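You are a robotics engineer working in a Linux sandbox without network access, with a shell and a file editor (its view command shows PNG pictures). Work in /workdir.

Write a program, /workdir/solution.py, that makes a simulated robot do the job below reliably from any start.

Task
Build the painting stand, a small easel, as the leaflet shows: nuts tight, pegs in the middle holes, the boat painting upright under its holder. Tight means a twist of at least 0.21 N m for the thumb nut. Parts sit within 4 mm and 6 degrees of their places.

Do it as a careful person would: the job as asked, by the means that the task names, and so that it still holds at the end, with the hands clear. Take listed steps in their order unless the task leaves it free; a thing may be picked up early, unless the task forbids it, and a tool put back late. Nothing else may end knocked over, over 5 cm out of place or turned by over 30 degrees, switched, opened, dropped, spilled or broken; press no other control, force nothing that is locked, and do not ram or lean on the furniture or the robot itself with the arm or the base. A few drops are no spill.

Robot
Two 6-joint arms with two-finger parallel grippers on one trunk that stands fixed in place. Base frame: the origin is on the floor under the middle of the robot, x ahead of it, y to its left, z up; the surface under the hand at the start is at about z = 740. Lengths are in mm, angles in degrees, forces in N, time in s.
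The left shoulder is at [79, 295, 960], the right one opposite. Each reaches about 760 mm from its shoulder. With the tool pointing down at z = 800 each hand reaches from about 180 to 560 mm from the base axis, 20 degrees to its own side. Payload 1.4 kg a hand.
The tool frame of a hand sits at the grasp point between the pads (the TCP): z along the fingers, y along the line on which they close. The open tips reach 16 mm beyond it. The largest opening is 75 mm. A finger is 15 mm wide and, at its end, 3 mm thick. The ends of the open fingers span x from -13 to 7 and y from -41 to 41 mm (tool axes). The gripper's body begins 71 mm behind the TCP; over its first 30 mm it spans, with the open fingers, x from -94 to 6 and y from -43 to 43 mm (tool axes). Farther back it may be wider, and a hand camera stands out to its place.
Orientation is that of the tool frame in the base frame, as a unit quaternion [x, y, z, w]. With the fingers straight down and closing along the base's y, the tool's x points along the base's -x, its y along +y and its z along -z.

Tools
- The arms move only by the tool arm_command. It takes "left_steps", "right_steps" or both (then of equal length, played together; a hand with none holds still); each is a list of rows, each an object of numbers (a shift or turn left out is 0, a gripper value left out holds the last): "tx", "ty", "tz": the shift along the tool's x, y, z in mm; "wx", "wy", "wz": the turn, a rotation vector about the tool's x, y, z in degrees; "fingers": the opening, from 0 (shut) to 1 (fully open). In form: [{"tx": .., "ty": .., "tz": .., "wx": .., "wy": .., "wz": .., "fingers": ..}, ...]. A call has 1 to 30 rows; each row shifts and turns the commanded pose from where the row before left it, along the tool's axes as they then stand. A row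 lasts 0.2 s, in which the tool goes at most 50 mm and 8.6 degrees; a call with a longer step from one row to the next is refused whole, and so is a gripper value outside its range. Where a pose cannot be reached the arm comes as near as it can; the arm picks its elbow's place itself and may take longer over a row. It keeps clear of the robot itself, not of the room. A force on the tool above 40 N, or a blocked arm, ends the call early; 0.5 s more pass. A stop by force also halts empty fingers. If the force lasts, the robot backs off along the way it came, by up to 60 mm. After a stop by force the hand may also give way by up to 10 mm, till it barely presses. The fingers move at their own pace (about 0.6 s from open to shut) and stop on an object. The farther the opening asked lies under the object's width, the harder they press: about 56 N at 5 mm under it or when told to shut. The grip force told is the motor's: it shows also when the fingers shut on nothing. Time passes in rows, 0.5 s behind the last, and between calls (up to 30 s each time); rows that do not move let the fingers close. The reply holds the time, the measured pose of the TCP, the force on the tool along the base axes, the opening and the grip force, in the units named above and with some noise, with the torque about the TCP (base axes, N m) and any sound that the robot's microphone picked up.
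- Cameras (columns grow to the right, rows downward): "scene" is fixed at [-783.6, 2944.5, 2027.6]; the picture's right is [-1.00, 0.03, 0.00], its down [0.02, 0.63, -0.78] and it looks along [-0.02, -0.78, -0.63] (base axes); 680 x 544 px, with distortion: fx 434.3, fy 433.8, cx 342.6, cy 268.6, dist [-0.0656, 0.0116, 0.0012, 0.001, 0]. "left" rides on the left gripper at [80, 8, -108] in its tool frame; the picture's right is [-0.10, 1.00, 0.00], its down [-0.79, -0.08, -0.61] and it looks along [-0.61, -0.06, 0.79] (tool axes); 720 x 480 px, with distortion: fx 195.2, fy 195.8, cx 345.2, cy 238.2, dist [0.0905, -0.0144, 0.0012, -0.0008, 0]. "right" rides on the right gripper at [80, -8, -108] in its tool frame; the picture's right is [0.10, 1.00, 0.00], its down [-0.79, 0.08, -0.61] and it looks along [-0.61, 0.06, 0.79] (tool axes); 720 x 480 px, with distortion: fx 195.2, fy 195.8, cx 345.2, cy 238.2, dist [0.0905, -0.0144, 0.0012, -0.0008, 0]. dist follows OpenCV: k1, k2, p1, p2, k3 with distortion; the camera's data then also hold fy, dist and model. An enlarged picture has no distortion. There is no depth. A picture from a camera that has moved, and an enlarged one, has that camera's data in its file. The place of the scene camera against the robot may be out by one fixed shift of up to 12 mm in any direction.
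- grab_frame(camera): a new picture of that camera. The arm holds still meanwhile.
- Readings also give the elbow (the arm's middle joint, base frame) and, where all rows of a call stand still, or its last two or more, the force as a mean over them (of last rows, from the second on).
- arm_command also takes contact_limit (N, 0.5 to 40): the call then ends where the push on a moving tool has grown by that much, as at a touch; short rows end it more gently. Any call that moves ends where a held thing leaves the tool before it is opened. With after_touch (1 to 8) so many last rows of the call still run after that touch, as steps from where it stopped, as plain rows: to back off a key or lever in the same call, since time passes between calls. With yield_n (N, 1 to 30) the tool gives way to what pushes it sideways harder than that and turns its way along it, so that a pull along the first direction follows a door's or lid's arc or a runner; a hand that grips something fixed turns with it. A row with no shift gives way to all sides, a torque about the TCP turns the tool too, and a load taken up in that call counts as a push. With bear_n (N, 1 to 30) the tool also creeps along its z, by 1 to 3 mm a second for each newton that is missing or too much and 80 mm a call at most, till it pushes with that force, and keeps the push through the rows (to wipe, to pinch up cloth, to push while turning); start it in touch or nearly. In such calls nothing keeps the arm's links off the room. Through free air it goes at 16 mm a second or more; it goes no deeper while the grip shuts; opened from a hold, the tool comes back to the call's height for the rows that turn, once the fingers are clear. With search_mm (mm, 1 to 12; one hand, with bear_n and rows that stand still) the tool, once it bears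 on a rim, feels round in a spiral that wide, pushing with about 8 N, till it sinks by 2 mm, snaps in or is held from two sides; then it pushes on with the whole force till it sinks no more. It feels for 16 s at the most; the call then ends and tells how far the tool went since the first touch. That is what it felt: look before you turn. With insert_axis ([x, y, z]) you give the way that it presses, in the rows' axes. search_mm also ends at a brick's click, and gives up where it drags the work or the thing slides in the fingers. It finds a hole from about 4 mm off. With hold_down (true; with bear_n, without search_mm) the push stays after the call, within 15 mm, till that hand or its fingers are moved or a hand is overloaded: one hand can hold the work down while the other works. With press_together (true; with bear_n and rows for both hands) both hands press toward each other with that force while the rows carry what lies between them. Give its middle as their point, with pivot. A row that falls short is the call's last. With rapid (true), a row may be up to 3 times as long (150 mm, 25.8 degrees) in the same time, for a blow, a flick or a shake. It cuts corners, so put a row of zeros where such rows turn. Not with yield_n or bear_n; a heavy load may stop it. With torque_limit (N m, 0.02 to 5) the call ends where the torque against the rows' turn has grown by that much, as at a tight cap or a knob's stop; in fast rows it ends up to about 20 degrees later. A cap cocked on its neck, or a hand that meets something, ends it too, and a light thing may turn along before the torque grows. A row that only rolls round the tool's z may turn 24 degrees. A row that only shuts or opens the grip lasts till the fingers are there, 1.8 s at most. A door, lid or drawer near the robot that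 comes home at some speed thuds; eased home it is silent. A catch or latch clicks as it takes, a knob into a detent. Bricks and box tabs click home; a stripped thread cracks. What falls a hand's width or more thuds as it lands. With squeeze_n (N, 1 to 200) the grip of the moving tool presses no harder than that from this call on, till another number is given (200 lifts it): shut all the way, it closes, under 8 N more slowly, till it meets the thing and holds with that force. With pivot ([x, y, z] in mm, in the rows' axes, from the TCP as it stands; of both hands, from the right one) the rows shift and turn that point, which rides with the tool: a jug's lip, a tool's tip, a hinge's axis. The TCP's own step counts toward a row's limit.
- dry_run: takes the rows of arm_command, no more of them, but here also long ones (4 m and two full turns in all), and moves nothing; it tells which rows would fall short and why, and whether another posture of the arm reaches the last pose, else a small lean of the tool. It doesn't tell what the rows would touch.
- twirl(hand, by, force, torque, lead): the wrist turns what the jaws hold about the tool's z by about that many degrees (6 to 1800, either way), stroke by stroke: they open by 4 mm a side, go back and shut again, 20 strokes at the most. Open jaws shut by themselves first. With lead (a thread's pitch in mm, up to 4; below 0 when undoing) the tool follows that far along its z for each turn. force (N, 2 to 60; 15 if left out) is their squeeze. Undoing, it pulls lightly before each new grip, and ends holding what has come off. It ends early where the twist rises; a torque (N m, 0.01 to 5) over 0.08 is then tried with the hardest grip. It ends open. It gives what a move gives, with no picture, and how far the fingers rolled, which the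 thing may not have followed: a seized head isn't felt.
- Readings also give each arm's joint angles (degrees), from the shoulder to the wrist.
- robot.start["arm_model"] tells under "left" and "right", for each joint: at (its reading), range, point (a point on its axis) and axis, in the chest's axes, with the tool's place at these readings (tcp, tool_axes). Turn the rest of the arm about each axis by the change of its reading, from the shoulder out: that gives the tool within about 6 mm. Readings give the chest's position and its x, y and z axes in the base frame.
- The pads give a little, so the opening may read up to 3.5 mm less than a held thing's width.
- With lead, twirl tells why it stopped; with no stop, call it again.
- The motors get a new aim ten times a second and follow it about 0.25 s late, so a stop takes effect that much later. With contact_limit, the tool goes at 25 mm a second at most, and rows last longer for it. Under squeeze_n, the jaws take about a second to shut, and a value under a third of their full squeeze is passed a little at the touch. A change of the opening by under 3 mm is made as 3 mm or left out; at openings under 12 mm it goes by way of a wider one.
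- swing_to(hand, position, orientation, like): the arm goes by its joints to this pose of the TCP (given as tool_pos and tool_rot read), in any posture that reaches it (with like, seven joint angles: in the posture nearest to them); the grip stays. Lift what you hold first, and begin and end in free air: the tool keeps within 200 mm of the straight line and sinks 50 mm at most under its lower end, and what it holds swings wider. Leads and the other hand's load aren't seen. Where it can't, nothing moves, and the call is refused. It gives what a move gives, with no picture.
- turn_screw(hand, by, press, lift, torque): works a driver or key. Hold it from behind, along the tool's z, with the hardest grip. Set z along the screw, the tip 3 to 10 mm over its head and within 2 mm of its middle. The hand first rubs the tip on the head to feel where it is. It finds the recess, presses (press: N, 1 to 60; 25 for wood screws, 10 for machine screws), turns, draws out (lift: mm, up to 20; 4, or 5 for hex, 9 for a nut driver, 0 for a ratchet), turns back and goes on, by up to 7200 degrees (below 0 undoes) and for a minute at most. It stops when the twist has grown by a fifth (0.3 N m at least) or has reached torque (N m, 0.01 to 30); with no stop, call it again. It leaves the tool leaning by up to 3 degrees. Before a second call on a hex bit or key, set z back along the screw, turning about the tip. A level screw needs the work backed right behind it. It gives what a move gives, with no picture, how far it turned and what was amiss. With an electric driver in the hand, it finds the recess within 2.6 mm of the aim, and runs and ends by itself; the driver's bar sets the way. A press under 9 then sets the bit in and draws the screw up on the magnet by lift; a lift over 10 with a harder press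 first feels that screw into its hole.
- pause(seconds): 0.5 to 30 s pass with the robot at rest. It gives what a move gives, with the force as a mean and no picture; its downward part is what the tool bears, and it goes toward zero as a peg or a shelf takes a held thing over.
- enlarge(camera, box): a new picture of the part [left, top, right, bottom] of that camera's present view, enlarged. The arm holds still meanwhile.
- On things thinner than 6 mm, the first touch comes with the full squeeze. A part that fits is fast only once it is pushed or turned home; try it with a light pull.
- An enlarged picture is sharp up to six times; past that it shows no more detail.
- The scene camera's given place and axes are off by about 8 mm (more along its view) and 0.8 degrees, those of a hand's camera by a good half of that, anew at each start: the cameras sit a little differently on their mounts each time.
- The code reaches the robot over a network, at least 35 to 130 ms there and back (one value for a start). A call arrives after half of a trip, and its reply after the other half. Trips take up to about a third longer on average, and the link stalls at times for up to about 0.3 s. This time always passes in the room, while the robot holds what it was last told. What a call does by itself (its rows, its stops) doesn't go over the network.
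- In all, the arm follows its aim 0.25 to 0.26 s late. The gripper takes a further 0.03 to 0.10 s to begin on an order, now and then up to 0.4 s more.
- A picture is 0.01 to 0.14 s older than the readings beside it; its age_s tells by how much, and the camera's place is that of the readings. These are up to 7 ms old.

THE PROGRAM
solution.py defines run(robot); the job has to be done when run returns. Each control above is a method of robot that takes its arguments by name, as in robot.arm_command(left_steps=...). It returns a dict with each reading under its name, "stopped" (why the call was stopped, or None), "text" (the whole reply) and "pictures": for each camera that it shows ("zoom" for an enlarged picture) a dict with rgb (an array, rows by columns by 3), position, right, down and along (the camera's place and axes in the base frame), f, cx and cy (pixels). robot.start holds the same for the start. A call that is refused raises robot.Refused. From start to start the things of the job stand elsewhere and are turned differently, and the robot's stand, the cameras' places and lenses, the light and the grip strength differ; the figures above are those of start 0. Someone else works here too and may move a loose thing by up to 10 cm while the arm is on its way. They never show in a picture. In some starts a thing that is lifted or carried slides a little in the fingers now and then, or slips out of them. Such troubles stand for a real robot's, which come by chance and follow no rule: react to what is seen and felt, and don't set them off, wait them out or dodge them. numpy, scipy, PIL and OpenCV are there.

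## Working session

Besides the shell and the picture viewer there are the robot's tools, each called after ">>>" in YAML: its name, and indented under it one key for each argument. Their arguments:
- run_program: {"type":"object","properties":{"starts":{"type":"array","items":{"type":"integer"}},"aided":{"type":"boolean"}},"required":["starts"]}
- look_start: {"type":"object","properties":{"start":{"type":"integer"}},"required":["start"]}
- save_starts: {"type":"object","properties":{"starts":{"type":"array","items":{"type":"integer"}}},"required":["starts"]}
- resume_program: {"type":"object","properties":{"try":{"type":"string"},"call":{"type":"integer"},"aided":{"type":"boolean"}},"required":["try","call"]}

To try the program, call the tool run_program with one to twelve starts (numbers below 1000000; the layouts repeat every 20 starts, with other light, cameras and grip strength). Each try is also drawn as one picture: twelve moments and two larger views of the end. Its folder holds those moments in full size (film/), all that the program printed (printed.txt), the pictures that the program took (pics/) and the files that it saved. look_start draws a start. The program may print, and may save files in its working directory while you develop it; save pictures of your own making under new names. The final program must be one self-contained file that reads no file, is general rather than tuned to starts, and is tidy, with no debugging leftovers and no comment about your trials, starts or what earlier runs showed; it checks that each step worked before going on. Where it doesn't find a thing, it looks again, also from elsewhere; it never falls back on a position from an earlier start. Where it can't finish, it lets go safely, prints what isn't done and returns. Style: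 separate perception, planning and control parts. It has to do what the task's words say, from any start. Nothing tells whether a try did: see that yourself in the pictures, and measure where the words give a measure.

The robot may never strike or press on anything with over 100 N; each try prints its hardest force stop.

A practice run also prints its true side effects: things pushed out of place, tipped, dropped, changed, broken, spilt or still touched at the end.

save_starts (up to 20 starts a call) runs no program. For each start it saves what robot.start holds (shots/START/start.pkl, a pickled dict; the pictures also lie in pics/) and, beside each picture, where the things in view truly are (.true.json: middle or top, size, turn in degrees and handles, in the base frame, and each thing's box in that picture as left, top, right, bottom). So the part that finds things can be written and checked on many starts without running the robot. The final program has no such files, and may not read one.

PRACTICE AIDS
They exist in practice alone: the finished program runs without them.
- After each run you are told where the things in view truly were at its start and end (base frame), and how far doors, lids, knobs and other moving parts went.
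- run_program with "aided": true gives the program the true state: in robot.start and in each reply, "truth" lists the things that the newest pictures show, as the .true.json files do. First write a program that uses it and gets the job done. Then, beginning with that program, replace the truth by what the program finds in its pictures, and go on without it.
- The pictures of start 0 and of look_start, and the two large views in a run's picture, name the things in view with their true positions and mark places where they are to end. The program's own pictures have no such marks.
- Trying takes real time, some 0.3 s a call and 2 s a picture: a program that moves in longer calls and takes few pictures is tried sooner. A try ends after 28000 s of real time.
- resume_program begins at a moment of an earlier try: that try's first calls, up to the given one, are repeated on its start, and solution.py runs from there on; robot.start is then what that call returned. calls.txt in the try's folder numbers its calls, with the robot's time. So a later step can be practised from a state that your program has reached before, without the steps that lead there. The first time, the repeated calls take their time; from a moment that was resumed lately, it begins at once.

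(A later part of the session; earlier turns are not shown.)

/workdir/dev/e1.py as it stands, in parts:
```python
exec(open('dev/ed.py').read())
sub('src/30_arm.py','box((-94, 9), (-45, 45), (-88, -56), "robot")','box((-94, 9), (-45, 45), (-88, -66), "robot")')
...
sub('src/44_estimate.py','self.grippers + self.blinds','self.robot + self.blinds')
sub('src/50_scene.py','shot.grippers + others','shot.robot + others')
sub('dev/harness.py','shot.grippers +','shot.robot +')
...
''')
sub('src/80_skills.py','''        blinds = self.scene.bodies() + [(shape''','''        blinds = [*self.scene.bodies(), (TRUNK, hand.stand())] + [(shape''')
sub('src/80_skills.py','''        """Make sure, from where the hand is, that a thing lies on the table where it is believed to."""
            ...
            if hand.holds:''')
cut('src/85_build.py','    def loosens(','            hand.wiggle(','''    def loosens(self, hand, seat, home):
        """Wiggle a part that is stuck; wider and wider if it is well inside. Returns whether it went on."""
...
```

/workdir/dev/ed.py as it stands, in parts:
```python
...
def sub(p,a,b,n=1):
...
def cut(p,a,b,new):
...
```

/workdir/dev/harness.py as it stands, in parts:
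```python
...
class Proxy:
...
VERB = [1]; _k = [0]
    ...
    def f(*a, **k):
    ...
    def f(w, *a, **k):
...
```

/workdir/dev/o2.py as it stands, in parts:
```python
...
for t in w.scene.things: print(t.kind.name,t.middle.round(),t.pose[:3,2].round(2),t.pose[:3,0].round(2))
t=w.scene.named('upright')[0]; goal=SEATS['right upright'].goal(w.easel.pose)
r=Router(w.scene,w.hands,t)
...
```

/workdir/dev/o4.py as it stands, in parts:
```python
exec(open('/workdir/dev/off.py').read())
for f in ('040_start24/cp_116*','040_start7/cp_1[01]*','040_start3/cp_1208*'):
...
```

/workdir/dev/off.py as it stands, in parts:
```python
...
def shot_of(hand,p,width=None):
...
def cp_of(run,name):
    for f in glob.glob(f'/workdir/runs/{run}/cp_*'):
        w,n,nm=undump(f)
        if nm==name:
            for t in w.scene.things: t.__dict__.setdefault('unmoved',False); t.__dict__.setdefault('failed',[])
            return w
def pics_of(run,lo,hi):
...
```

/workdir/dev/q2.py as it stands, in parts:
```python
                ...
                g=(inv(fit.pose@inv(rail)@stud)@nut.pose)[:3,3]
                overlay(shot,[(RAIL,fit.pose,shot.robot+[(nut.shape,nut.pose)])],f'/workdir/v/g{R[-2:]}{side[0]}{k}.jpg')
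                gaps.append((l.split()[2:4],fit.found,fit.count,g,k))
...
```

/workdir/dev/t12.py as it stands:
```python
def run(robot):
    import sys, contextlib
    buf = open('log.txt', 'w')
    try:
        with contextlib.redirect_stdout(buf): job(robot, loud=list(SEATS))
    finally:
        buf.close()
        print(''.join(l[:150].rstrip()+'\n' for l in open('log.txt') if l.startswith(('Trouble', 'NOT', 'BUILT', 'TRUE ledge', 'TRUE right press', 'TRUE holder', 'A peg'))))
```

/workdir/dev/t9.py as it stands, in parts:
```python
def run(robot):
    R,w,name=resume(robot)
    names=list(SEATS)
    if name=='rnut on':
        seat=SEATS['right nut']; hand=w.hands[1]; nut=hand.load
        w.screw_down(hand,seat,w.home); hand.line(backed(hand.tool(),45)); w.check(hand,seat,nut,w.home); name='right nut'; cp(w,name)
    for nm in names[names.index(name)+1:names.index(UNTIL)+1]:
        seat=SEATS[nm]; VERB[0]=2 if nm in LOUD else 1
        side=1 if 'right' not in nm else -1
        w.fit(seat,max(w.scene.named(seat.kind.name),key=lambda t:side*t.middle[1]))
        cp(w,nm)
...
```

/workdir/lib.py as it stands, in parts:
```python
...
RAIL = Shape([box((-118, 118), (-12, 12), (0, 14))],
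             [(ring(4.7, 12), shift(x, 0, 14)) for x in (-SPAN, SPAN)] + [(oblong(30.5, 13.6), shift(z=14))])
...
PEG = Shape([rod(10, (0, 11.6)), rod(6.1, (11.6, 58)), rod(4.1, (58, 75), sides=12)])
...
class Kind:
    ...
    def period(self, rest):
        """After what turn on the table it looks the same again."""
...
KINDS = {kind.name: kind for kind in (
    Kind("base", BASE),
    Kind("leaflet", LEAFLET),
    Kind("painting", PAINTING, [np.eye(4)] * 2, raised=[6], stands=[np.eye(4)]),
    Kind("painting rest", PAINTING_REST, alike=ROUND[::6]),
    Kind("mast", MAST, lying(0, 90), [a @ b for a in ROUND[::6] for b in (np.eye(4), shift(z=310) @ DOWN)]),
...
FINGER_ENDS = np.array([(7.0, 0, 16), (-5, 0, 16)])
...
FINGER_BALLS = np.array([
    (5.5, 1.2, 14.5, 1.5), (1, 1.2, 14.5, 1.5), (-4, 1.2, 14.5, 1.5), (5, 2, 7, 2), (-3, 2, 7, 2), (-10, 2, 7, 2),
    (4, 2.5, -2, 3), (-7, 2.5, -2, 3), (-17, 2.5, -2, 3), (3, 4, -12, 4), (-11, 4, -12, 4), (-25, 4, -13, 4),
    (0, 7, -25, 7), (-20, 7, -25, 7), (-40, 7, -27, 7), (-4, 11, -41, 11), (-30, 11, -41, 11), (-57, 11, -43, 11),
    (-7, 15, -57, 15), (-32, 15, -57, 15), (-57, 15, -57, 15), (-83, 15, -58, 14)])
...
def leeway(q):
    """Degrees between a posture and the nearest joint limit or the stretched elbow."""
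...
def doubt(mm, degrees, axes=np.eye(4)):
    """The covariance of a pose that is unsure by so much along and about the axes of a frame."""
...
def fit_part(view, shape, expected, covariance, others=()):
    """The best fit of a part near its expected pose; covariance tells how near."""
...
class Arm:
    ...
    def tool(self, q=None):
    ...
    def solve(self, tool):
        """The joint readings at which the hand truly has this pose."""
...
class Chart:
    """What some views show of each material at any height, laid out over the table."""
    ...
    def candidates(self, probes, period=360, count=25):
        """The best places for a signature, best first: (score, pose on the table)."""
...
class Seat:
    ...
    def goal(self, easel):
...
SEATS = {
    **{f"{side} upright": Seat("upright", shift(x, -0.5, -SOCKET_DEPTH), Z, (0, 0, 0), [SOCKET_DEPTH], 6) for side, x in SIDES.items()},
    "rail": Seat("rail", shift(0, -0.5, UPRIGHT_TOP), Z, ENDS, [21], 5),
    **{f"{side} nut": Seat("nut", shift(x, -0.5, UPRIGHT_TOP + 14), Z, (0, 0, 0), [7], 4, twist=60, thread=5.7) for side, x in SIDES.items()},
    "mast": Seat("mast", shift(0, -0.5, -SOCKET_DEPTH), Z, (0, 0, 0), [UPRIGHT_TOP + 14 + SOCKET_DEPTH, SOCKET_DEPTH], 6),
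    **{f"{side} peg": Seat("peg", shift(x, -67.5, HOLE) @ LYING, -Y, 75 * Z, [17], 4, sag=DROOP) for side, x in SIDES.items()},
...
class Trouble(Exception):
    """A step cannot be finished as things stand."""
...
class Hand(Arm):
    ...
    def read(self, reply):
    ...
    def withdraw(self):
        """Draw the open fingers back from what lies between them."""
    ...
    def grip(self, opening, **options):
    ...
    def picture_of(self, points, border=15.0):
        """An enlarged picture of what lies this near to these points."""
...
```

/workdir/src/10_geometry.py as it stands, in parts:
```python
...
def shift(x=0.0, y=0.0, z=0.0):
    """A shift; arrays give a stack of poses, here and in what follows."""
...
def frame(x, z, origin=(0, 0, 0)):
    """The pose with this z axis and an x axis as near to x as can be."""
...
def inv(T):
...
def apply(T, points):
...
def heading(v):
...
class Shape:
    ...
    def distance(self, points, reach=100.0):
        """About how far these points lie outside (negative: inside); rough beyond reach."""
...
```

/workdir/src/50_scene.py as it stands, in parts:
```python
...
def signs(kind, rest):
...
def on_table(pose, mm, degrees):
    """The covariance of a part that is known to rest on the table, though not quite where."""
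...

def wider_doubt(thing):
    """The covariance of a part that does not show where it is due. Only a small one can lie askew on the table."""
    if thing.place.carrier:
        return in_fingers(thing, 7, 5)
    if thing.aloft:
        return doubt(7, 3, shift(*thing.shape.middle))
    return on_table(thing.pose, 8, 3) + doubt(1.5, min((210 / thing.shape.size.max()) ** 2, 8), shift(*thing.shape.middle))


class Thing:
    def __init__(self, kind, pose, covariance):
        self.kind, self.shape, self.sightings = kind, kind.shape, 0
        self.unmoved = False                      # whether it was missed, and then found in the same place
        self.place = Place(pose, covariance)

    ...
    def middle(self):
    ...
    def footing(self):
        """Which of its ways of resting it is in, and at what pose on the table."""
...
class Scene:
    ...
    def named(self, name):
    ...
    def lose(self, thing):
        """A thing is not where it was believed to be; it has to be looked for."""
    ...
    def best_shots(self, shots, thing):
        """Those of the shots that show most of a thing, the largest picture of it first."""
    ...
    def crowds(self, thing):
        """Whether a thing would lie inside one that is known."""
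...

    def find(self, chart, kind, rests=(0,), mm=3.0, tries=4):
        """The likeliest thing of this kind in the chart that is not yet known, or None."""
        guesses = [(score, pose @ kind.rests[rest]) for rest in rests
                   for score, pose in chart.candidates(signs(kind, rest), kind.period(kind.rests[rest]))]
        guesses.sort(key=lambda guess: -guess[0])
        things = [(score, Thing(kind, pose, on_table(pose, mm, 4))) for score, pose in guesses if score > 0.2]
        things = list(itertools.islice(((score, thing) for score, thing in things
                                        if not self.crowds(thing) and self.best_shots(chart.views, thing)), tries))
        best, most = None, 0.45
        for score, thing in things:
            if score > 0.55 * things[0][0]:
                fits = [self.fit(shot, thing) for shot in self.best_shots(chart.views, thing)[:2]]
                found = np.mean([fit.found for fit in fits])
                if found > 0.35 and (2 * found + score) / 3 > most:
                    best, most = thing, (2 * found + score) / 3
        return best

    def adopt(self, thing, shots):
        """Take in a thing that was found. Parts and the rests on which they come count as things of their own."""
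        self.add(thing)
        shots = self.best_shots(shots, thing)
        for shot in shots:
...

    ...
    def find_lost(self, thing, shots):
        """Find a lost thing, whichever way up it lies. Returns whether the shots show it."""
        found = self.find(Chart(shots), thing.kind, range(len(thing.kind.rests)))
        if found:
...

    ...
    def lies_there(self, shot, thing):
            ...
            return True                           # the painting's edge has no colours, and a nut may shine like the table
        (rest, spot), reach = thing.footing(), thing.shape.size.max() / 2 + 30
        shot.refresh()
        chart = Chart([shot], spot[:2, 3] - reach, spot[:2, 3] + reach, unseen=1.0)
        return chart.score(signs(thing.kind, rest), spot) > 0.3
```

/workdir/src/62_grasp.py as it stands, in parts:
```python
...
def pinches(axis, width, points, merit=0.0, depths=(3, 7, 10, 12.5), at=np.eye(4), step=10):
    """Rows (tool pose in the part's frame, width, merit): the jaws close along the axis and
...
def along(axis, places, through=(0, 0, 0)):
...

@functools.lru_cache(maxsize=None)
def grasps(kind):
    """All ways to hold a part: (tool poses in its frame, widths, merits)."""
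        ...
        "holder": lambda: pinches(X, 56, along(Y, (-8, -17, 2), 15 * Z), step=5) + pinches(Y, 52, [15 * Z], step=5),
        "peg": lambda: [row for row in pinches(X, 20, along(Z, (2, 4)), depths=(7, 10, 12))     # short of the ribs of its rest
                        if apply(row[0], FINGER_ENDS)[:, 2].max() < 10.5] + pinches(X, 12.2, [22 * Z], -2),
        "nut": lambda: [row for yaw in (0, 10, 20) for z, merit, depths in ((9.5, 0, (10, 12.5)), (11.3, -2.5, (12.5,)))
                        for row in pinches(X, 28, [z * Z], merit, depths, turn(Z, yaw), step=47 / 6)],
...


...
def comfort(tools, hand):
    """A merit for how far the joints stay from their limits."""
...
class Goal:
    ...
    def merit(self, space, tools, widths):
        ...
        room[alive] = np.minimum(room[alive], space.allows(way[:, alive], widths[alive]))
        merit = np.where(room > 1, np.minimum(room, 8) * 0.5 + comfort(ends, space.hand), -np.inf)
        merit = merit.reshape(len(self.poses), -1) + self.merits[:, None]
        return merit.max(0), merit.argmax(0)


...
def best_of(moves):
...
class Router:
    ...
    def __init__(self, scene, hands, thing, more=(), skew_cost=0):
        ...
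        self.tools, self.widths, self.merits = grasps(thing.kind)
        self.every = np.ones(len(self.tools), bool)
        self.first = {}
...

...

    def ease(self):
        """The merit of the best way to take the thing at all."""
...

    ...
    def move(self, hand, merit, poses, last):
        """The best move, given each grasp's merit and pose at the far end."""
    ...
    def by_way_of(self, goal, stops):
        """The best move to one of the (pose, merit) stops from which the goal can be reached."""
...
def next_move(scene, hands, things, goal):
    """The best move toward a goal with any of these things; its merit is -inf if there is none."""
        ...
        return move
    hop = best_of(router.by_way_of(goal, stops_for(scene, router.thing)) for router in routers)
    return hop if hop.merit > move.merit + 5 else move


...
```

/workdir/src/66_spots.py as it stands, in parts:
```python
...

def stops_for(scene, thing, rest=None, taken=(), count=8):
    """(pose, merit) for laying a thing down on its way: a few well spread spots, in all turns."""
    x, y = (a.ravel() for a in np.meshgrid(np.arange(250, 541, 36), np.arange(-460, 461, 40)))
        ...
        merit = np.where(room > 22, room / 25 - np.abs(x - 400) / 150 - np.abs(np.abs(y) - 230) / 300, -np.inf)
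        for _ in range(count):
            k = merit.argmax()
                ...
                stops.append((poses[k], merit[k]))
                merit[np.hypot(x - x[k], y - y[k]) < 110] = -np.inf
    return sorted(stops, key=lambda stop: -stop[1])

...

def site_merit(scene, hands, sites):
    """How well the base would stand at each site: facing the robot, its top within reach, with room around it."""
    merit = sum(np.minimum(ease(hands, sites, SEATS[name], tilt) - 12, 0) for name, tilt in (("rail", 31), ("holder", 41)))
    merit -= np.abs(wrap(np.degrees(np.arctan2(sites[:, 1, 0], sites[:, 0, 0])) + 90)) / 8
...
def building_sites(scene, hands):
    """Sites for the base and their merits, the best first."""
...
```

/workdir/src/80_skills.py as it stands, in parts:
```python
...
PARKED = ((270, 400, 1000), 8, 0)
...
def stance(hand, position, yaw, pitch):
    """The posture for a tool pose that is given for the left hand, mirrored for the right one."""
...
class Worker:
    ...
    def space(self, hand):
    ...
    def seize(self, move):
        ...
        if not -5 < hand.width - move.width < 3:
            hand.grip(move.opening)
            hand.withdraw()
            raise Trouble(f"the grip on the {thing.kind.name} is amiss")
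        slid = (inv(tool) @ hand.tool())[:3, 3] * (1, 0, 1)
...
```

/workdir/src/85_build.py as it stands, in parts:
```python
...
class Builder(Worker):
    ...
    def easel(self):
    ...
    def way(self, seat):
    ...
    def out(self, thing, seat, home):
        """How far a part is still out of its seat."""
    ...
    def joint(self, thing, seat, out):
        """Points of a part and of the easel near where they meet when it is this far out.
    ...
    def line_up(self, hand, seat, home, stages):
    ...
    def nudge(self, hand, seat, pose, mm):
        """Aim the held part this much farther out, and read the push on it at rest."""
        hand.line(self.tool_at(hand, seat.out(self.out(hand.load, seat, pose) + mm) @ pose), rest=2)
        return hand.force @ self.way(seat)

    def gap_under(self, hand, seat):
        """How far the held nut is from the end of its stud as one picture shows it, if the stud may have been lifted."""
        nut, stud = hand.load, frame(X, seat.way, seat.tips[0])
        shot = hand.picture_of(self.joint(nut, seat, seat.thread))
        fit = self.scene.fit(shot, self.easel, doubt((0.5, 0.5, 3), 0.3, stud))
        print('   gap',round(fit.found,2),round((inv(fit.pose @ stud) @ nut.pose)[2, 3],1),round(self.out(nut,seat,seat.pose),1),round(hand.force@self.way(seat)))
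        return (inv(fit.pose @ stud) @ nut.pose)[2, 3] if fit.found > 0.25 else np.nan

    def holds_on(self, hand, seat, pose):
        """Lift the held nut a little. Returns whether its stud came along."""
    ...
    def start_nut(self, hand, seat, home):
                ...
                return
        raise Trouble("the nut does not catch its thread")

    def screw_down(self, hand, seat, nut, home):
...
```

```bash
cd /workdir && cat > /tmp/e.py <<'EOF'
exec(open('dev/ed.py').read())
B='src/85_build.py'; G='src/62_grasp.py'; S='src/50_scene.py'
cut(B, '    def gap_under(', '    def holds_on(', '''    def gap_under(self, hand, seat):
        """How far the held nut is above the rail as one picture shows it, if that end of the rail may have been lifted."""
        nut, rail = hand.load, SEATS["rail"].pose
        shot, stud = hand.picture_of(self.joint(nut, seat, seat.thread)), inv(rail) @ frame(X, seat.way, seat.tips[0])
        fit = fit_part(shot, RAIL, self.easel.pose @ rail, doubt((1.5, 1.5, 4), 1.5, stud), [*shot.robot, (nut.shape, nut.pose)])
        print('   gap',round(fit.found,2),(inv(fit.pose @ stud) @ nut.pose)[:3, 3],round(self.out(nut,seat,seat.pose),1),round(hand.force@self.way(seat)))
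        return (inv(fit.pose @ stud) @ nut.pose)[2, 3] if fit.found > 0.2 else np.nan

''')
sub(B, "@ pose), rest=2)", "@ pose), rest=2, roughly=True)")
sub(B, '''                return
        raise Trouble("the nut does not catch its thread")''', '''                return
        self.line_up(hand, seat, home, (seat.depths[0] + 6,))     # turned back, it is sure to be free
        raise Trouble("the nut does not catch its thread")''')
sub(G, '''        merit = np.where(room > 1, np.minimum(room, 8) * 0.5 + comfort(ends, space.hand), -np.inf)
''', '''        merit = np.where(room > 1, np.minimum(room, 8) * 0.5 + comfort(np.array([ends, *way]), space.hand).min(0), -np.inf)
''')
sub(G, '''@functools.lru_cache(maxsize=None)
def grasps(kind):''', '''def grazes(shape, tool, width):
    """Whether the fingers touch more of a part than what they close on."""
    return (shape.distance(apply(tool, FINGER_BALLS[:, :3] + width / 2 * Y)) < FINGER_BALLS[:, 3] - 0.5).any()


@functools.lru_cache(maxsize=None)
def grasps(kind):''')
sub(G, '''        "peg": lambda: [row for row in pinches(X, 20, along(Z, (2, 4)), depths=(7, 10, 12))     # short of the ribs of its rest
                        if apply(row[0], FINGER_ENDS)[:, 2].max() < 10.5] + pinches(X, 12.2, [22 * Z], -2),
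''', '''        "peg": lambda: ([row for row in pinches(X, 20, along(Z, (2, 4)), depths=(7, 10, 12))    # short of the ribs of its rest
                         if apply(row[0], FINGER_ENDS)[:, 2].max() < 10.5]
                        + [row for row in pinches(X, 12.2, along(Z, (24, 32)), -2) if not grazes(PEG, shift(z=-3) @ row[0], 12.2)]),
''')
sub(G, '''        self.every = np.ones''', '''        for width, way in thing.missed:
            self.merits = self.merits - 5 * ((self.widths == width) & ((thing.pose @ self.tools)[:, :3, 2] @ way > 0.95))
        self.every = np.ones''')
sub(G, '''    hop = best_of(router.by_way_of(goal, stops_for(scene, router.thing)) for router in routers)
    return hop if hop.merit > move.merit + 5 else move
''', '''    for spacing in (110, 45):
        hop = best_of(router.by_way_of(goal, stops_for(scene, router.thing, spacing=spacing)) for router in routers)
        if np.isfinite(max(hop.merit, move.merit)):
            break
    return hop if hop.merit > move.merit + 5 else move
''')
sub('src/66_spots.py', "taken=(), count=8):", "taken=(), spacing=110):")
sub('src/66_spots.py', "a few well spread spots, in all turns.", "the best spots that are this far apart, in all turns.")
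sub('src/66_spots.py', "range(count):", "range(900 // spacing):")
sub('src/66_spots.py', "y - y[k]) < 110]", "y - y[k]) < spacing]")
cut('src/66_spots.py', 'def ease(', 'def site_merit(', '''def ease(scene, hands, sites, seat, tilt):
    """The leeway of the joints at a seat, for its part picked with the tool tilted so far at most.
    A hand on the far side from the part counts for less."""
    tools = grasps(seat.kind)[0]
    tools = shift(*seat.entry) @ seat.pose @ tools[tools[:, 2, 2] < -math.cos(math.radians(tilt))]
    y = sum(thing.middle[1] for thing in scene.named(seat.kind.name))
    return np.max([np.minimum(leeway(hand.solve(sites[:, None] @ tools)).max(1), 12) - 5 * (hand.side * y < -100) for hand in hands], axis=0)


''')
sub('src/66_spots.py', "sum(np.minimum(ease(hands, sites, SEATS[name], tilt) - 12, 0) for", "sum(ease(scene, hands, sites, SEATS[name], tilt) for")
sub('src/80_skills.py', '''            hand.grip(move.opening)
            hand.withdraw()
            raise Trouble(f"the grip''', '''            thing.missed.append((move.width, tool[:3, 2]))
            hand.grip(move.opening)
            hand.withdraw()
            raise Trouble(f"the grip''')
sub(S, '''        self.unmoved = False                      # whether it was missed, and then found in the same place
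''', '''        self.unmoved = False                      # whether it was lost, and then found in the same place
        self.missed = []                          # (width, way of the fingers) of the grips on it that failed
''')
sub(S, '''def wider_doubt(thing):''', '''def propped(thing):
    """The same part as it may lie with one end on top of something."""
    pose, tilt = shift(z=8) @ thing.pose, min(1400 / thing.shape.size.max(), 12)
    return Thing(thing.kind, pose, doubt((5, 5, 8), (tilt, tilt, 4), inv(pose) @ shift(*thing.middle + 8 * Z)))


def wider_doubt(thing):''')
cut(S, '    def find(self, chart', '    def adopt(', '''    def find(self, chart, kind, mm=3.0, fallen=False):
        """The likeliest thing of this kind in the chart that is not yet known, or None.
        One that has fallen may lie any way up, and partly on something else."""
        guesses = [(score, pose @ kind.rests[rest]) for rest in range(len(kind.rests) if fallen else 1)
                   for score, pose in chart.candidates(signs(kind, rest), kind.period(kind.rests[rest]))]
        guesses.sort(key=lambda guess: -guess[0])
        things = [(score, Thing(kind, pose, on_table(pose, mm, 4))) for score, pose in guesses if score > 0.2]
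        things = list(itertools.islice(((score, thing) for score, thing in things
                                        if not self.crowds(thing) and self.best_shots(chart.views, thing)), 10 if fallen else 4))
        best, most = None, 0.45
        for score, flat in things:
            if score > 0.55 * things[0][0]:
                shots = self.best_shots(chart.views, flat)[:2]
                for thing, handicap in [(flat, 0), (propped(flat), 0.13)][:1 + (fallen and not flat.height)]:
                    found = np.mean([self.fit(shot, thing).found for shot in shots]) - handicap
                    if found > 0.35 and (2 * found + score) / 3 > most:
                        best, most = thing, (2 * found + score) / 3
        return best

''')
sub(S, "self.find(Chart(shots), thing.kind, range(len(thing.kind.rests)))", "self.find(Chart(shots), thing.kind, fallen=True)")
sub(S, '''        (rest, spot), reach = thing.footing(), thing.shape.size.max() / 2 + 30
''', '''        (rest, spot), reach = thing.footing(), thing.shape.size.max() / 2 + 30
        if thing.middle[2] > apply(spot @ thing.kind.rests[rest], thing.shape.middle)[2] + 6:
            return True                           # the colours round a propped part are not the table's
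''')
sub('dev/off.py', "setdefault('failed',[])", "setdefault('missed',[])")
EOF
python3 /tmp/e.py && ./build.sh dev/t12.py && cd dev && cat > q3.py <<'EOF'
exec(open('off.py').read())
w=cp_of('046_start72','right nut'); VERB[0]=0
mast=w.scene.named('mast')[0]; w.scene.lose(mast)
for h in w.hands: h.q=stance(h,*PARKED)
shots=[]
for p in pics_of('046_start72',1069,1086):
    s=shot_of(w.hands[0],p,30); s.blinds=[(t.shape,t.pose) for t in w.scene.things if t.height]; shots.append(s)
for n in (2,3,4,5,7):
    t0=time.time(); f=w.scene.find(Chart(shots[:n]),mast.kind,fallen=True); print(n,f and f.middle,time.time()-t0)
VERB[0]=1; os.chdir('/workdir/v'); w.scene.find_lost(mast,shots[:2]); print(mast.middle,mast.pose[:3,:3].round(2))
m=next_move(w.scene,w.hands,[mast],SEATS['mast'].goal(w.easel.pose)); print(m.merit,m.last)
w=cp_of('046_start72','right upright')
t0=time.time(); m=next_move(w.scene,w.hands,w.scene.named('rail'),SEATS['rail'].goal(w.easel.pose)); print(m.merit,m.last,m.pose,time.time()-t0)
w=cp_of('046_start72','survey'); s,m=building_sites(w.scene,w.hands); print(s[0][:2,3],heading(s[0][:3,0]),m[0])
T,W,M=grasps(KINDS['peg']); print((W<13).sum(),np.unique(T[W<13][:,2,2].round(1)))
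EOF
OMP_NUM_THREADS=1 python3 q3.py | sed 's/np.float64//g'
```

```text
2 None 2.5958988666534424
3 None 2.570159912109375
4 None 2.75166392326355
5 None 3.092559337615967
7 None 3.3919570446014404
[254.3 319.2 745.9] [[ 1.  0. -0.]
 [ 0. -0.  1.]
 [ 0. -1. -0.]]
7.276409033709698 True
7.659542544694567 False [[  0.5  -0.9   0.  394. ]
 [  0.9   0.5   0.  260. ]
 [  0.    0.    1.  740. ]
 [  0.    0.    0.    1. ]] 2.2265937328338623
[395. -30.] -76.0 17.92683814871632
1728 [-1.  -0.9 -0.8 -0.6 -0.5 -0.3 -0.2  0.   0.2  0.3  0.5  0.6  0.8]
```

```bash
cd /workdir; ls; wc -l src/*; cat build.sh; cat dev/t12.py; cat dev/q3.py
```

```text
build.sh
dev
lib.py
mont.py
pic.py
pics
runs
shots
solution.py
src
start0
tl.py
v
   181 src/10_geometry.py
    87 src/20_kit.py
    92 src/30_arm.py
   135 src/40_view.py
    94 src/42_fit.py
   174 src/44_estimate.py
   116 src/46_find.py
   268 src/50_scene.py
   151 src/60_plan.py
   253 src/62_grasp.py
    42 src/64_steps.py
    73 src/66_spots.py
   199 src/70_hand.py
   238 src/80_skills.py
   416 src/85_build.py
    29 src/90_job.py
  2548 total
#!/bin/bash
cd /workdir
cat src/*.py > lib.py
if [ -n "$1" ]; then cat lib.py dev/harness.py $1 > solution.py; else cp lib.py solution.py; fi
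python3 -c "import ast;ast.parse(open('solution.py').read())"
def run(robot):
    import sys, contextlib
    buf = open('log.txt', 'w')
    try:
        with contextlib.redirect_stdout(buf): job(robot, loud=list(SEATS))
    finally:
        buf.close()
        print(''.join(l[:150].rstrip()+'\n' for l in open('log.txt') if l.startswith(('Trouble', 'NOT', 'BUILT', 'TRUE ledge', 'TRUE right press', 'TRUE holder', 'A peg'))))
exec(open('off.py').read())
w=cp_of('046_start72','right nut'); VERB[0]=0
mast=w.scene.named('mast')[0]; w.scene.lose(mast)
for h in w.hands: h.q=stance(h,*PARKED)
shots=[]
for p in pics_of('046_start72',1069,1086):
    s=shot_of(w.hands[0],p,30); s.blinds=[(t.shape,t.pose) for t in w.scene.things if t.height]; shots.append(s)
for n in (2,3,4,5,7):
    t0=time.time(); f=w.scene.find(Chart(shots[:n]),mast.kind,fallen=True); print(n,f and f.middle,time.time()-t0)
VERB[0]=1; os.chdir('/workdir/v'); w.scene.find_lost(mast,shots[:2]); print(mast.middle,mast.pose[:3,:3].round(2))
m=next_move(w.scene,w.hands,[mast],SEATS['mast'].goal(w.easel.pose)); print(m.merit,m.last)
w=cp_of('046_start72','right upright')
t0=time.time(); m=next_move(w.scene,w.hands,w.scene.named('rail'),SEATS['rail'].goal(w.easel.pose)); print(m.merit,m.last,m.pose,time.time()-t0)
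w=cp_of('046_start72','survey'); s,m=building_sites(w.scene,w.hands); print(s[0][:2,3],heading(s[0][:3,0]),m[0])
T,W,M=grasps(KINDS['peg']); print((W<13).sum(),np.unique(T[W<13][:,2,2].round(1)))
```

```bash
cd /workdir; cat src/50_scene.py src/46_find.py
```

```text
# =============================================================================
# Perception: the things on the table and in the hands
# =============================================================================

def row_of(xs, y):
    return np.c_[xs, np.full(len(xs), y)]


PAINTING_SIGNS = [("dark", 30, row_of((-40, -15, 15, 40), -15), True), ("dark", 5, row_of((-40, 0, 40), -34), True),
                  ("dark", 5, row_of((-40, 0, 40), -47), False), ("paper", 160, row_of((-50, -20, 10), -8), True),
                  *(("sea", 42, row_of((46 * s, 52 * s, 58 * s), -8), True) for s in (-1, 1)),
                  *(("sea", 42, row_of((72 * s, 76 * s), -8), False) for s in (-1, 1))]
LEAFLET_SIGNS = [*(("paper", z, row_of(np.arange(160, 205, 11) * s, z * 0.36 - 96), True) for s in (-1, 1) for z in (12, 60)),
                 *(("paper", 0, row_of(np.arange(20, 205, 36) * s, -106), False) for s in (-1, 1)),
                 *(("paper", 12, row_of((220 * s, 226 * s), -94), False) for s in (-1, 1))]
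KIT = ["painting", "mast", "upright", "upright", "rail", "ledge", "peg rack", "holder", "nut", "nut"]


@functools.lru_cache(maxsize=None)
def signs(kind, rest):
    special = {"painting": PAINTING_SIGNS, "leaflet": LEAFLET_SIGNS}
    return special.get(kind.name) or signature(kind.shape, kind.rests[rest])


def on_table(pose, mm, degrees):
    """The covariance of a part that is known to rest on the table, though not quite where."""
    return doubt((mm, mm, 0.3), (0.15, 0.15, degrees), inv(pose) @ shift(*pose[:2, 3], TABLE))


def in_fingers(thing, mm, degrees):
    """The covariance of a held part that may have slid and turned between the pads."""
    return doubt((mm, 0.2, mm), (0.4, degrees, 0.4), inv(thing.place.pose) @ shift(*PAD))


def propped(thing):
    """The same part as it may lie with one end on top of something."""
    pose, tilt = shift(z=8) @ thing.pose, min(1400 / thing.shape.size.max(), 12)
    return Thing(thing.kind, pose, doubt((5, 5, 8), (tilt, tilt, 4), inv(pose) @ shift(*thing.middle + 8 * Z)))


def wider_doubt(thing):
    """The covariance of a part that does not show where it is due. Only a small one can lie askew on the table."""
    if thing.place.carrier:
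        return in_fingers(thing, 7, 5)
    if thing.aloft:
        return doubt(7, 3, shift(*thing.shape.middle))
    return on_table(thing.pose, 8, 3) + doubt(1.5, min((210 / thing.shape.size.max()) ** 2, 8), shift(*thing.shape.middle))


class Thing:
    def __init__(self, kind, pose, covariance):
        self.kind, self.shape, self.sightings = kind, kind.shape, 0
        self.unmoved = False                      # whether it was lost, and then found in the same place
        self.missed = []                          # (width, way of the fingers) of the grips on it that failed
        self.place = Place(pose, covariance)

    @property
    def pose(self):
        return self.place.carrier.tool() @ self.place.pose if self.place.carrier else self.place.pose

    @property
    def middle(self):
        return apply(self.pose, self.shape.middle)

    @property
    def corners(self):
        return apply(self.pose, self.shape.corners)

    @property
    def height(self):
        """How high it stands on the table, if it is one of the tall things."""
        return self.shape.size[2] if self.kind.name in ("base", "painting", "leaflet") else 0

    @property
    def raised(self):
        """Whether it is on a stand of its own, like the painting in the slot of its rest."""
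        return self.kind.raised > 0 and self.corners[:, 2].min() > TABLE + 3

    @property
    def aloft(self):
        """Whether it is well off the table, as on the easel."""
        return self.corners[:, 2].min() > TABLE + 16

    def footing(self):
        """Which of its ways of resting it is in, and at what pose on the table."""
        spots = [(k, self.pose @ same @ inv(rest)) for k, rest in enumerate(self.kind.rests) for same in self.kind.alike]
        rest, spot = max(spots, key=lambda each: each[1][2, 2] - abs(each[1][2, 3] - TABLE) / 100)
        return rest, shift(*spot[:2, 3], TABLE) @ turn(Z, heading(spot[:3, 0]))


class Scene:
    def __init__(self, arms):
        self.estimator = Estimator(arms)
        self.things, self.lost, self.table_rim = [], [], None

    def named(self, name):
        return [thing for thing in self.things if thing.kind.name == name]

    def bodies(self, but=()):
        return [(thing.shape, thing.pose) for thing in self.things if thing not in but]

    def obstacles(self, but=()):
        """The bodies, and the room in which a lost thing that is tall may now stand."""
        return self.bodies(but) + [(Shape([box((-170, 170), (-170, 170), (0, thing.height + 6))]), shift(*thing.middle[:2], TABLE))
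                                   for thing in self.lost if thing.height]

    def add(self, thing):
        self.things.append(thing)
        self.estimator.track(thing.place)

    def remove(self, thing):
        self.things.remove(thing)
        self.estimator.forget(thing.place)

    def lose(self, thing):
        """A thing is not where it was believed to be; it has to be looked for."""
        self.put(thing, thing.pose, doubt(0, 0))
        self.remove(thing)
        self.lost.append(thing)

    def put(self, thing, pose, covariance, carrier=None):
        self.estimator.forget(thing.place)
        thing.place = Place(pose, covariance, carrier)
        self.estimator.track(thing.place)

    def loosen(self, thing, covariance):
        """It may have shifted by so much since it was last seen."""
        self.estimator.loosen(thing.place, covariance)

    def see_fingers(self, shot):
        """Learn from a picture of its own fingers how a camera sits."""
        fit = fit_part(shot, gripper(shot.widths[shot.arm])[0], shot.tools[shot.arm], doubt(4, 0.8))
        if fit.found > 0.4:
            self.estimator.update(shot, {Place(np.eye(4), doubt(0, 0), shot.arm): fit})

    def fit(self, shot, thing, wider=0):
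        shot.refresh()
        covariance = self.estimator.expected(shot, thing.place) + doubt(0.5, 0.3, shift(*thing.shape.middle)) + wider
        others = [(other.shape, other.place.pose_in(shot)) for other in self.things if other is not thing]
        return fit_part(shot, thing.shape, thing.place.pose_in(shot), covariance, shot.robot + others)

    def sight(self, shot, *things, least=0.4):
        """Correct the places of things by a picture; one that does not show where due is sought
        a little farther off. Returns whether the picture shows them all."""
        fits = {}
        for thing in things:
            fit = self.fit(shot, thing)
            enough = least - 0.1 * min(fit.count / 400, 1)
            if fit.count >= 40 and fit.found < enough:
                wider = wider_doubt(thing)
                refit = self.fit(shot, thing, wider)
                if refit.count >= 40 and refit.found > max(enough + 0.05, fit.found + 0.15):
                    self.loosen(thing, wider)
                    fit = refit
            if fit.count >= 12 and fit.found >= enough:
                fits[thing.place] = fit
                thing.sightings += 1
        if fits:
            self.estimator.update(shot, fits)
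        return len(fits) == len(things)

    def best_shots(self, shots, thing):
        """Those of the shots that show most of a thing, the largest picture of it first."""
        worth = {}
        for shot in shots:
            points = apply(thing.pose, thing.shape.skin)
            pixels = shot.project(points)
            shown = cv2.remap(shot.materials["open"], pixels[None].astype(np.float32), None, cv2.INTER_LINEAR).mean()
            if shown > 0.5:
                worth[shot] = shown ** 2 * shot.f[0] / np.linalg.norm(points.mean(0) - shot.pose[:3, 3])
        return sorted(worth, key=worth.get, reverse=True)

    def crowds(self, thing):
        """Whether a thing would lie inside one that is known."""
        inner = apply(thing.pose, (thing.shape.skin + thing.shape.middle) / 2)
        return any((other.shape.distance(apply(inv(other.pose), inner), 5) < 1).mean() > 0.15
                   for other in self.things if other.kind.name != thing.kind.name + " rest")

    def find(self, chart, kind, mm=3.0, fallen=False):
        """The likeliest thing of this kind in the chart that is not yet known, or None.
        One that has fallen may lie any way up, and partly on something else."""
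        guesses = [(score, pose @ kind.rests[rest]) for rest in range(len(kind.rests) if fallen else 1)
                   for score, pose in chart.candidates(signs(kind, rest), kind.period(kind.rests[rest]))]
        guesses.sort(key=lambda guess: -guess[0])
        things = [(score, Thing(kind, pose, on_table(pose, mm, 4))) for score, pose in guesses if score > 0.2]
        things = list(itertools.islice(((score, thing) for score, thing in things
                                        if not self.crowds(thing) and self.best_shots(chart.views, thing)), 10 if fallen else 4))
        best, most = None, 0.45
        for score, flat in things:
            if score > 0.55 * things[0][0]:
                shots = self.best_shots(chart.views, flat)[:2]
                for thing, handicap in [(flat, 0), (propped(flat), 0.13)][:1 + (fallen and not flat.height)]:
                    found = np.mean([self.fit(shot, thing).found for shot in shots]) - handicap
                    if found > 0.35 and (2 * found + score) / 3 > most:
                        best, most = thing, (2 * found + score) / 3
        return best

    def adopt(self, thing, shots):
        """Take in a thing that was found. Parts and the rests on which they come count as things of their own."""
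        self.add(thing)
        shots = self.best_shots(shots, thing)
        for shot in shots:
            self.sight(shot, thing, least=0.5)
        if thing.kind.name == "peg rack":
            self.remove(thing)
            for name, pose in [("peg rest", thing.pose), *(("peg", thing.pose @ pose) for pose in RACKED)]:
                self.add(Thing(KINDS[name], pose, on_table(pose, 1.5, 2)))
        if thing.raised:
            kind, spot = KINDS[thing.kind.name + " rest"], thing.footing()[1]
            for stale in self.named(kind.name):
                self.remove(stale)
            stands = [Thing(kind, spot @ pose, on_table(spot @ pose, 1.5, 2)) for pose in thing.kind.stands]
            self.add(max(stands, key=lambda stand: sum(self.fit(shot, stand).found for shot in shots[:2])))

    def find_base(self, shots):
        """Find the base in the shot that shows it best, and learn the arms' errors from all shots of it."""
        kind = KINDS["base"]
        charts = [Chart([shot], (160, -400), (760, 400)) for shot in shots]
        for chart in sorted(charts, key=lambda chart: -chart.candidates(signs(kind, 0), count=1)[0][0]):
            base, first = self.find(chart, kind, mm=8), chart.views[0]
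            if base:
                self.add(base)
                self.loosen(base, on_table(base.pose, 25, 4))
                for shot in sorted(self.best_shots(shots, base), key=lambda shot: (shot is not first, shot.arm is not first.arm)):
                    self.sight(shot, base, least=0.5)
                return base
        return None

    def find_rest(self, shots):
        """Find the leaflet, the other parts and the rim of the table."""
        leaflet = self.find(Chart(shots, (90, -560), (930, 560)), KINDS["leaflet"])
        if leaflet:
            self.adopt(leaflet, shots)
        for name in KIT:
            thing = self.find(Chart(shots), KINDS[name])
            if thing:
                self.adopt(thing, shots)
            else:
                self.lost.append(Thing(KINDS[name], self.named("base")[0].pose, doubt(0, 0)))
        chart = Chart(shots)
        self.table_rim = ConvexHull(chart.grid[ndimage.binary_opening(chart.layer("table", 0) > 0.7, iterations=4)]).equations

    def find_lost(self, thing, shots):
        """Find a lost thing, whichever way up it lies. Returns whether the shots show it."""
        found = self.find(Chart(shots), thing.kind, fallen=True)
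        if found:
            last, thing.place = thing.middle, found.place
            self.lost.remove(thing)
            self.adopt(thing, shots)
            thing.unmoved = np.linalg.norm(thing.middle - last) < 7
        return found is not None

    def inland(self, points):
        """How far inside the table's rim the outermost of these points lies."""
        return -(points[..., :2] @ self.table_rim[:, :2].T + self.table_rim[:, 2]).max((-1, -2))

    def lies_there(self, shot, thing):
        """Whether the colours in a shot leave no doubt that a thing lies where it is believed to."""
        if thing.kind.name == "painting" or (thing.kind.name == "nut" and self.fit(shot, thing).found > 0.6):
            return True                           # the painting's edge has no colours, and a nut may shine like the table
        (rest, spot), reach = thing.footing(), thing.shape.size.max() / 2 + 30
        if thing.middle[2] > apply(spot @ thing.kind.rests[rest], thing.shape.middle)[2] + 6:
            return True                           # the colours round a propped part are not the table's
        shot.refresh()
        chart = Chart([shot], spot[:2, 3] - reach, spot[:2, 3] + reach, unseen=1.0)
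        return chart.score(signs(thing.kind, rest), spot) > 0.3


# =============================================================================
# Perception: finding parts anywhere on the table
# =============================================================================

def materials(view, bodies):
    """How likely each pixel is to show each material, judged against the table's colour;
    "open" is where these (shape, pose) bodies do not hide the view."""
    tones = cv2.GaussianBlur(view.tones, (0, 0), 1.0)
    coarse = tones[2::4, 2::4]
    pixels = np.dstack(np.meshgrid(np.arange(coarse.shape[1]), np.arange(coarse.shape[0]))) * 4 + 2
    hidden = np.isfinite(trace(bodies, view.pose[:3, 3], view.rays(pixels))[0]).reshape(coarse.shape[:2])
    yellow = coarse[..., 1] + coarse[..., 2] / 2
    table = np.median(coarse[yellow > np.percentile(yellow, 92) - 0.4], axis=0)
    odds = {}
    for name in ("wood", "dark", "brass", "table", "paper", "sea"):
        miss = (tones - table - np.subtract(TONES[name], TONES["table"]).astype(np.float32)) / SPREAD_OF_TONES
        odds[name] = (1 + (miss * miss).sum(2) / 4) ** -4
    total = sum(odds.values())
    shown = ~ndimage.binary_dilation(hidden, iterations=2)
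    odds["timber"] = odds["wood"] + odds["dark"]
    return {"open": cv2.resize(shown.astype(np.float32), tuple(view.size)), **{name: odds[name] / total for name in odds}}


def signature(shape, rest):
    """Groups of probes (material, height, points, inside) that tell a resting part from above."""
    corners = apply(rest, shape.corners)[:, :2]
    middle, half = (corners.max(0) + corners.min(0)) / 2, np.ptp(corners, axis=0) / 2
    grid = middle + np.dstack(np.meshgrid(*(np.arange(-(h // 2) - 6, h // 2 + 7) * 2 for h in half), indexing="ij"))
    eye = np.r_[middle, 1e5]
    share, solid, _ = shape.cast(apply(inv(rest), eye), (np.c_[grid.reshape(-1, 2), np.zeros(grid.size // 2)] - eye) @ rest[:3, :3])
    hit = np.isfinite(share).reshape(grid.shape[:2])
    height = np.where(hit, 1e5 * (1 - share.reshape(hit.shape)), 0)
    tone = np.array([body.tone for body in shape.solids], object)[solid].reshape(hit.shape)
    pale = "timber" if (tone[hit] == "dark").any() else "brass" if (tone[hit] == "brass").any() else "wood"
    apart, nearest = ndimage.distance_transform_edt(~hit, 2, return_indices=True)
    level = np.round(height[tuple(nearest)] / 5) * 5
    inner = hit & (tone != "steel") & (ndimage.maximum_filter(height, 3) - ndimage.minimum_filter(height, 3) < 6)
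    zone = np.trunc((grid - middle) / (half - np.minimum(12, half / 2.5))).clip(-1, 1)
    zone = np.where(half > 20, zone, zone * ~hit[..., None])
    groups = {}
    for cell in zip(*np.nonzero(inner | (np.abs(apart - 7) < 1.5))):
        material = "dark" if hit[cell] and tone[cell] == "dark" else pale
        if hit[cell] or np.abs(zone[cell]).sum() < 2 or half.min() > 20:
            groups.setdefault((material, level[cell], bool(hit[cell]), *zone[cell]), []).append(grid[cell])
    return [(material, z, np.array(points)[np.linspace(0, len(points) - 1, 2 + min(len(points) // 30, 4)).astype(int)], inside)
            for (material, z, inside, *_), points in groups.items() if len(points) > 3]


def agreement(probes, shares):
    """One score from how well each group of probes is borne out; the worst groups count most."""
    lacks = [[1 / (0.1 + share) for probe, share in zip(probes, shares) if probe[3] == inside] for inside in (True, False)]
    return math.prod(len(lack) / sum(lack) - 0.1 for lack in lacks)


class Chart:
    """What some views show of each material at any height, laid out over the table."""

    PITCH = 3.0

    def __init__(self, views, low=(90, -660), high=(930, 720), unseen=0.3):
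        self.views, self.low, self.unseen = views, np.array(low, float), unseen
        for view in views:
            view.refresh()
        self.grid = np.dstack(np.meshgrid(*(np.arange(a, b, self.PITCH) for a, b in zip(low, high)), indexing="ij"))
        self.levels, self.layers = {}, {}

    def level(self, view, z):
        """The pixels in which a view shows the cells at this height, and how well."""
        if (view, z) not in self.levels:
            points = np.dstack([self.grid, np.full(self.grid.shape[:2], TABLE + z)])
            pixels = view.project(points).astype(np.float32)
            rays = view.pose[:3, 3] - points
            weight = 400 ** 2 * np.maximum(rays[..., 2], 60) / np.linalg.norm(rays, axis=2) ** 3
            self.levels[view, z] = pixels, cv2.remap(view.materials["open"], pixels, None, cv2.INTER_LINEAR) * weight
        return self.levels[view, z]

    def layer(self, material, z, inside=True):
        """How likely each cell is to hold this material at that height or, not inside, to be clear of it."""
        if (material, z, inside) not in self.layers:
            total, weights = self.unseen * 0.03, 0.03
            for view in self.views:
                pixels, weight = self.level(view, z)
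                seen = cv2.remap(view.materials[material], pixels, None, cv2.INTER_LINEAR)
                if not inside:
                    below, known = self.level(view, 0)
                    seen = 1 - np.minimum(seen, cv2.remap(view.materials[material], below, None, cv2.INTER_LINEAR) + (known == 0))
                total, weights = total + seen * weight, weights + weight
            self.layers[material, z, inside] = (total / weights).astype(np.float32)
        return self.layers[material, z, inside]

    def score(self, probes, spot):
        """How well a signature is borne out at one pose on the table."""
        return agreement(probes, [
            ndimage.map_coordinates(self.layer(material, z, inside), ((points @ spot[:2, :2].T + spot[:2, 3] - self.low) / self.PITCH).T,
                                    order=1, mode="nearest").mean() for material, z, points, inside in probes])

    def candidates(self, probes, period=360, count=25):
        """The best places for a signature, best first: (score, pose on the table)."""
        radius = max(np.linalg.norm(points, axis=1).max() for _, _, points, _ in probes)
        pad, (rows, cols) = int(radius / self.PITCH) + 2, self.grid.shape[:2]
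        layers = [np.pad(self.layer(material, z, inside), pad, constant_values=0.3) for material, z, _, inside in probes]
        yaws = np.linspace(0, period, math.ceil(period / np.clip(600 / radius, 4, 15)), endpoint=False)
        scores = np.zeros((len(yaws), rows, cols), np.float32)
        for score, yaw in zip(scores, yaws):
            groups = [np.round(points @ turn(Z, yaw)[:2, :2].T / self.PITCH).astype(int) + pad for _, _, points, _ in probes]
            score[:] = agreement(probes, [sum(layer[i:i + rows, j:j + cols] for i, j in cells) / len(cells)
                                          for layer, cells in zip(layers, groups)])
        found = []
        for _ in range(count):
            k, i, j = np.unravel_index(scores.argmax(), scores.shape)
            found.append((float(scores[k, i, j]), shift(*self.grid[i, j], TABLE) @ turn(Z, yaws[k])))
            n = int(np.clip(radius / 3, 15, 33) / self.PITCH)
            scores[np.abs(wrap(yaws - yaws[k], period)) < 45, max(i - n, 0):i + n + 1, max(j - n, 0):j + n + 1] = 0
        return found
```

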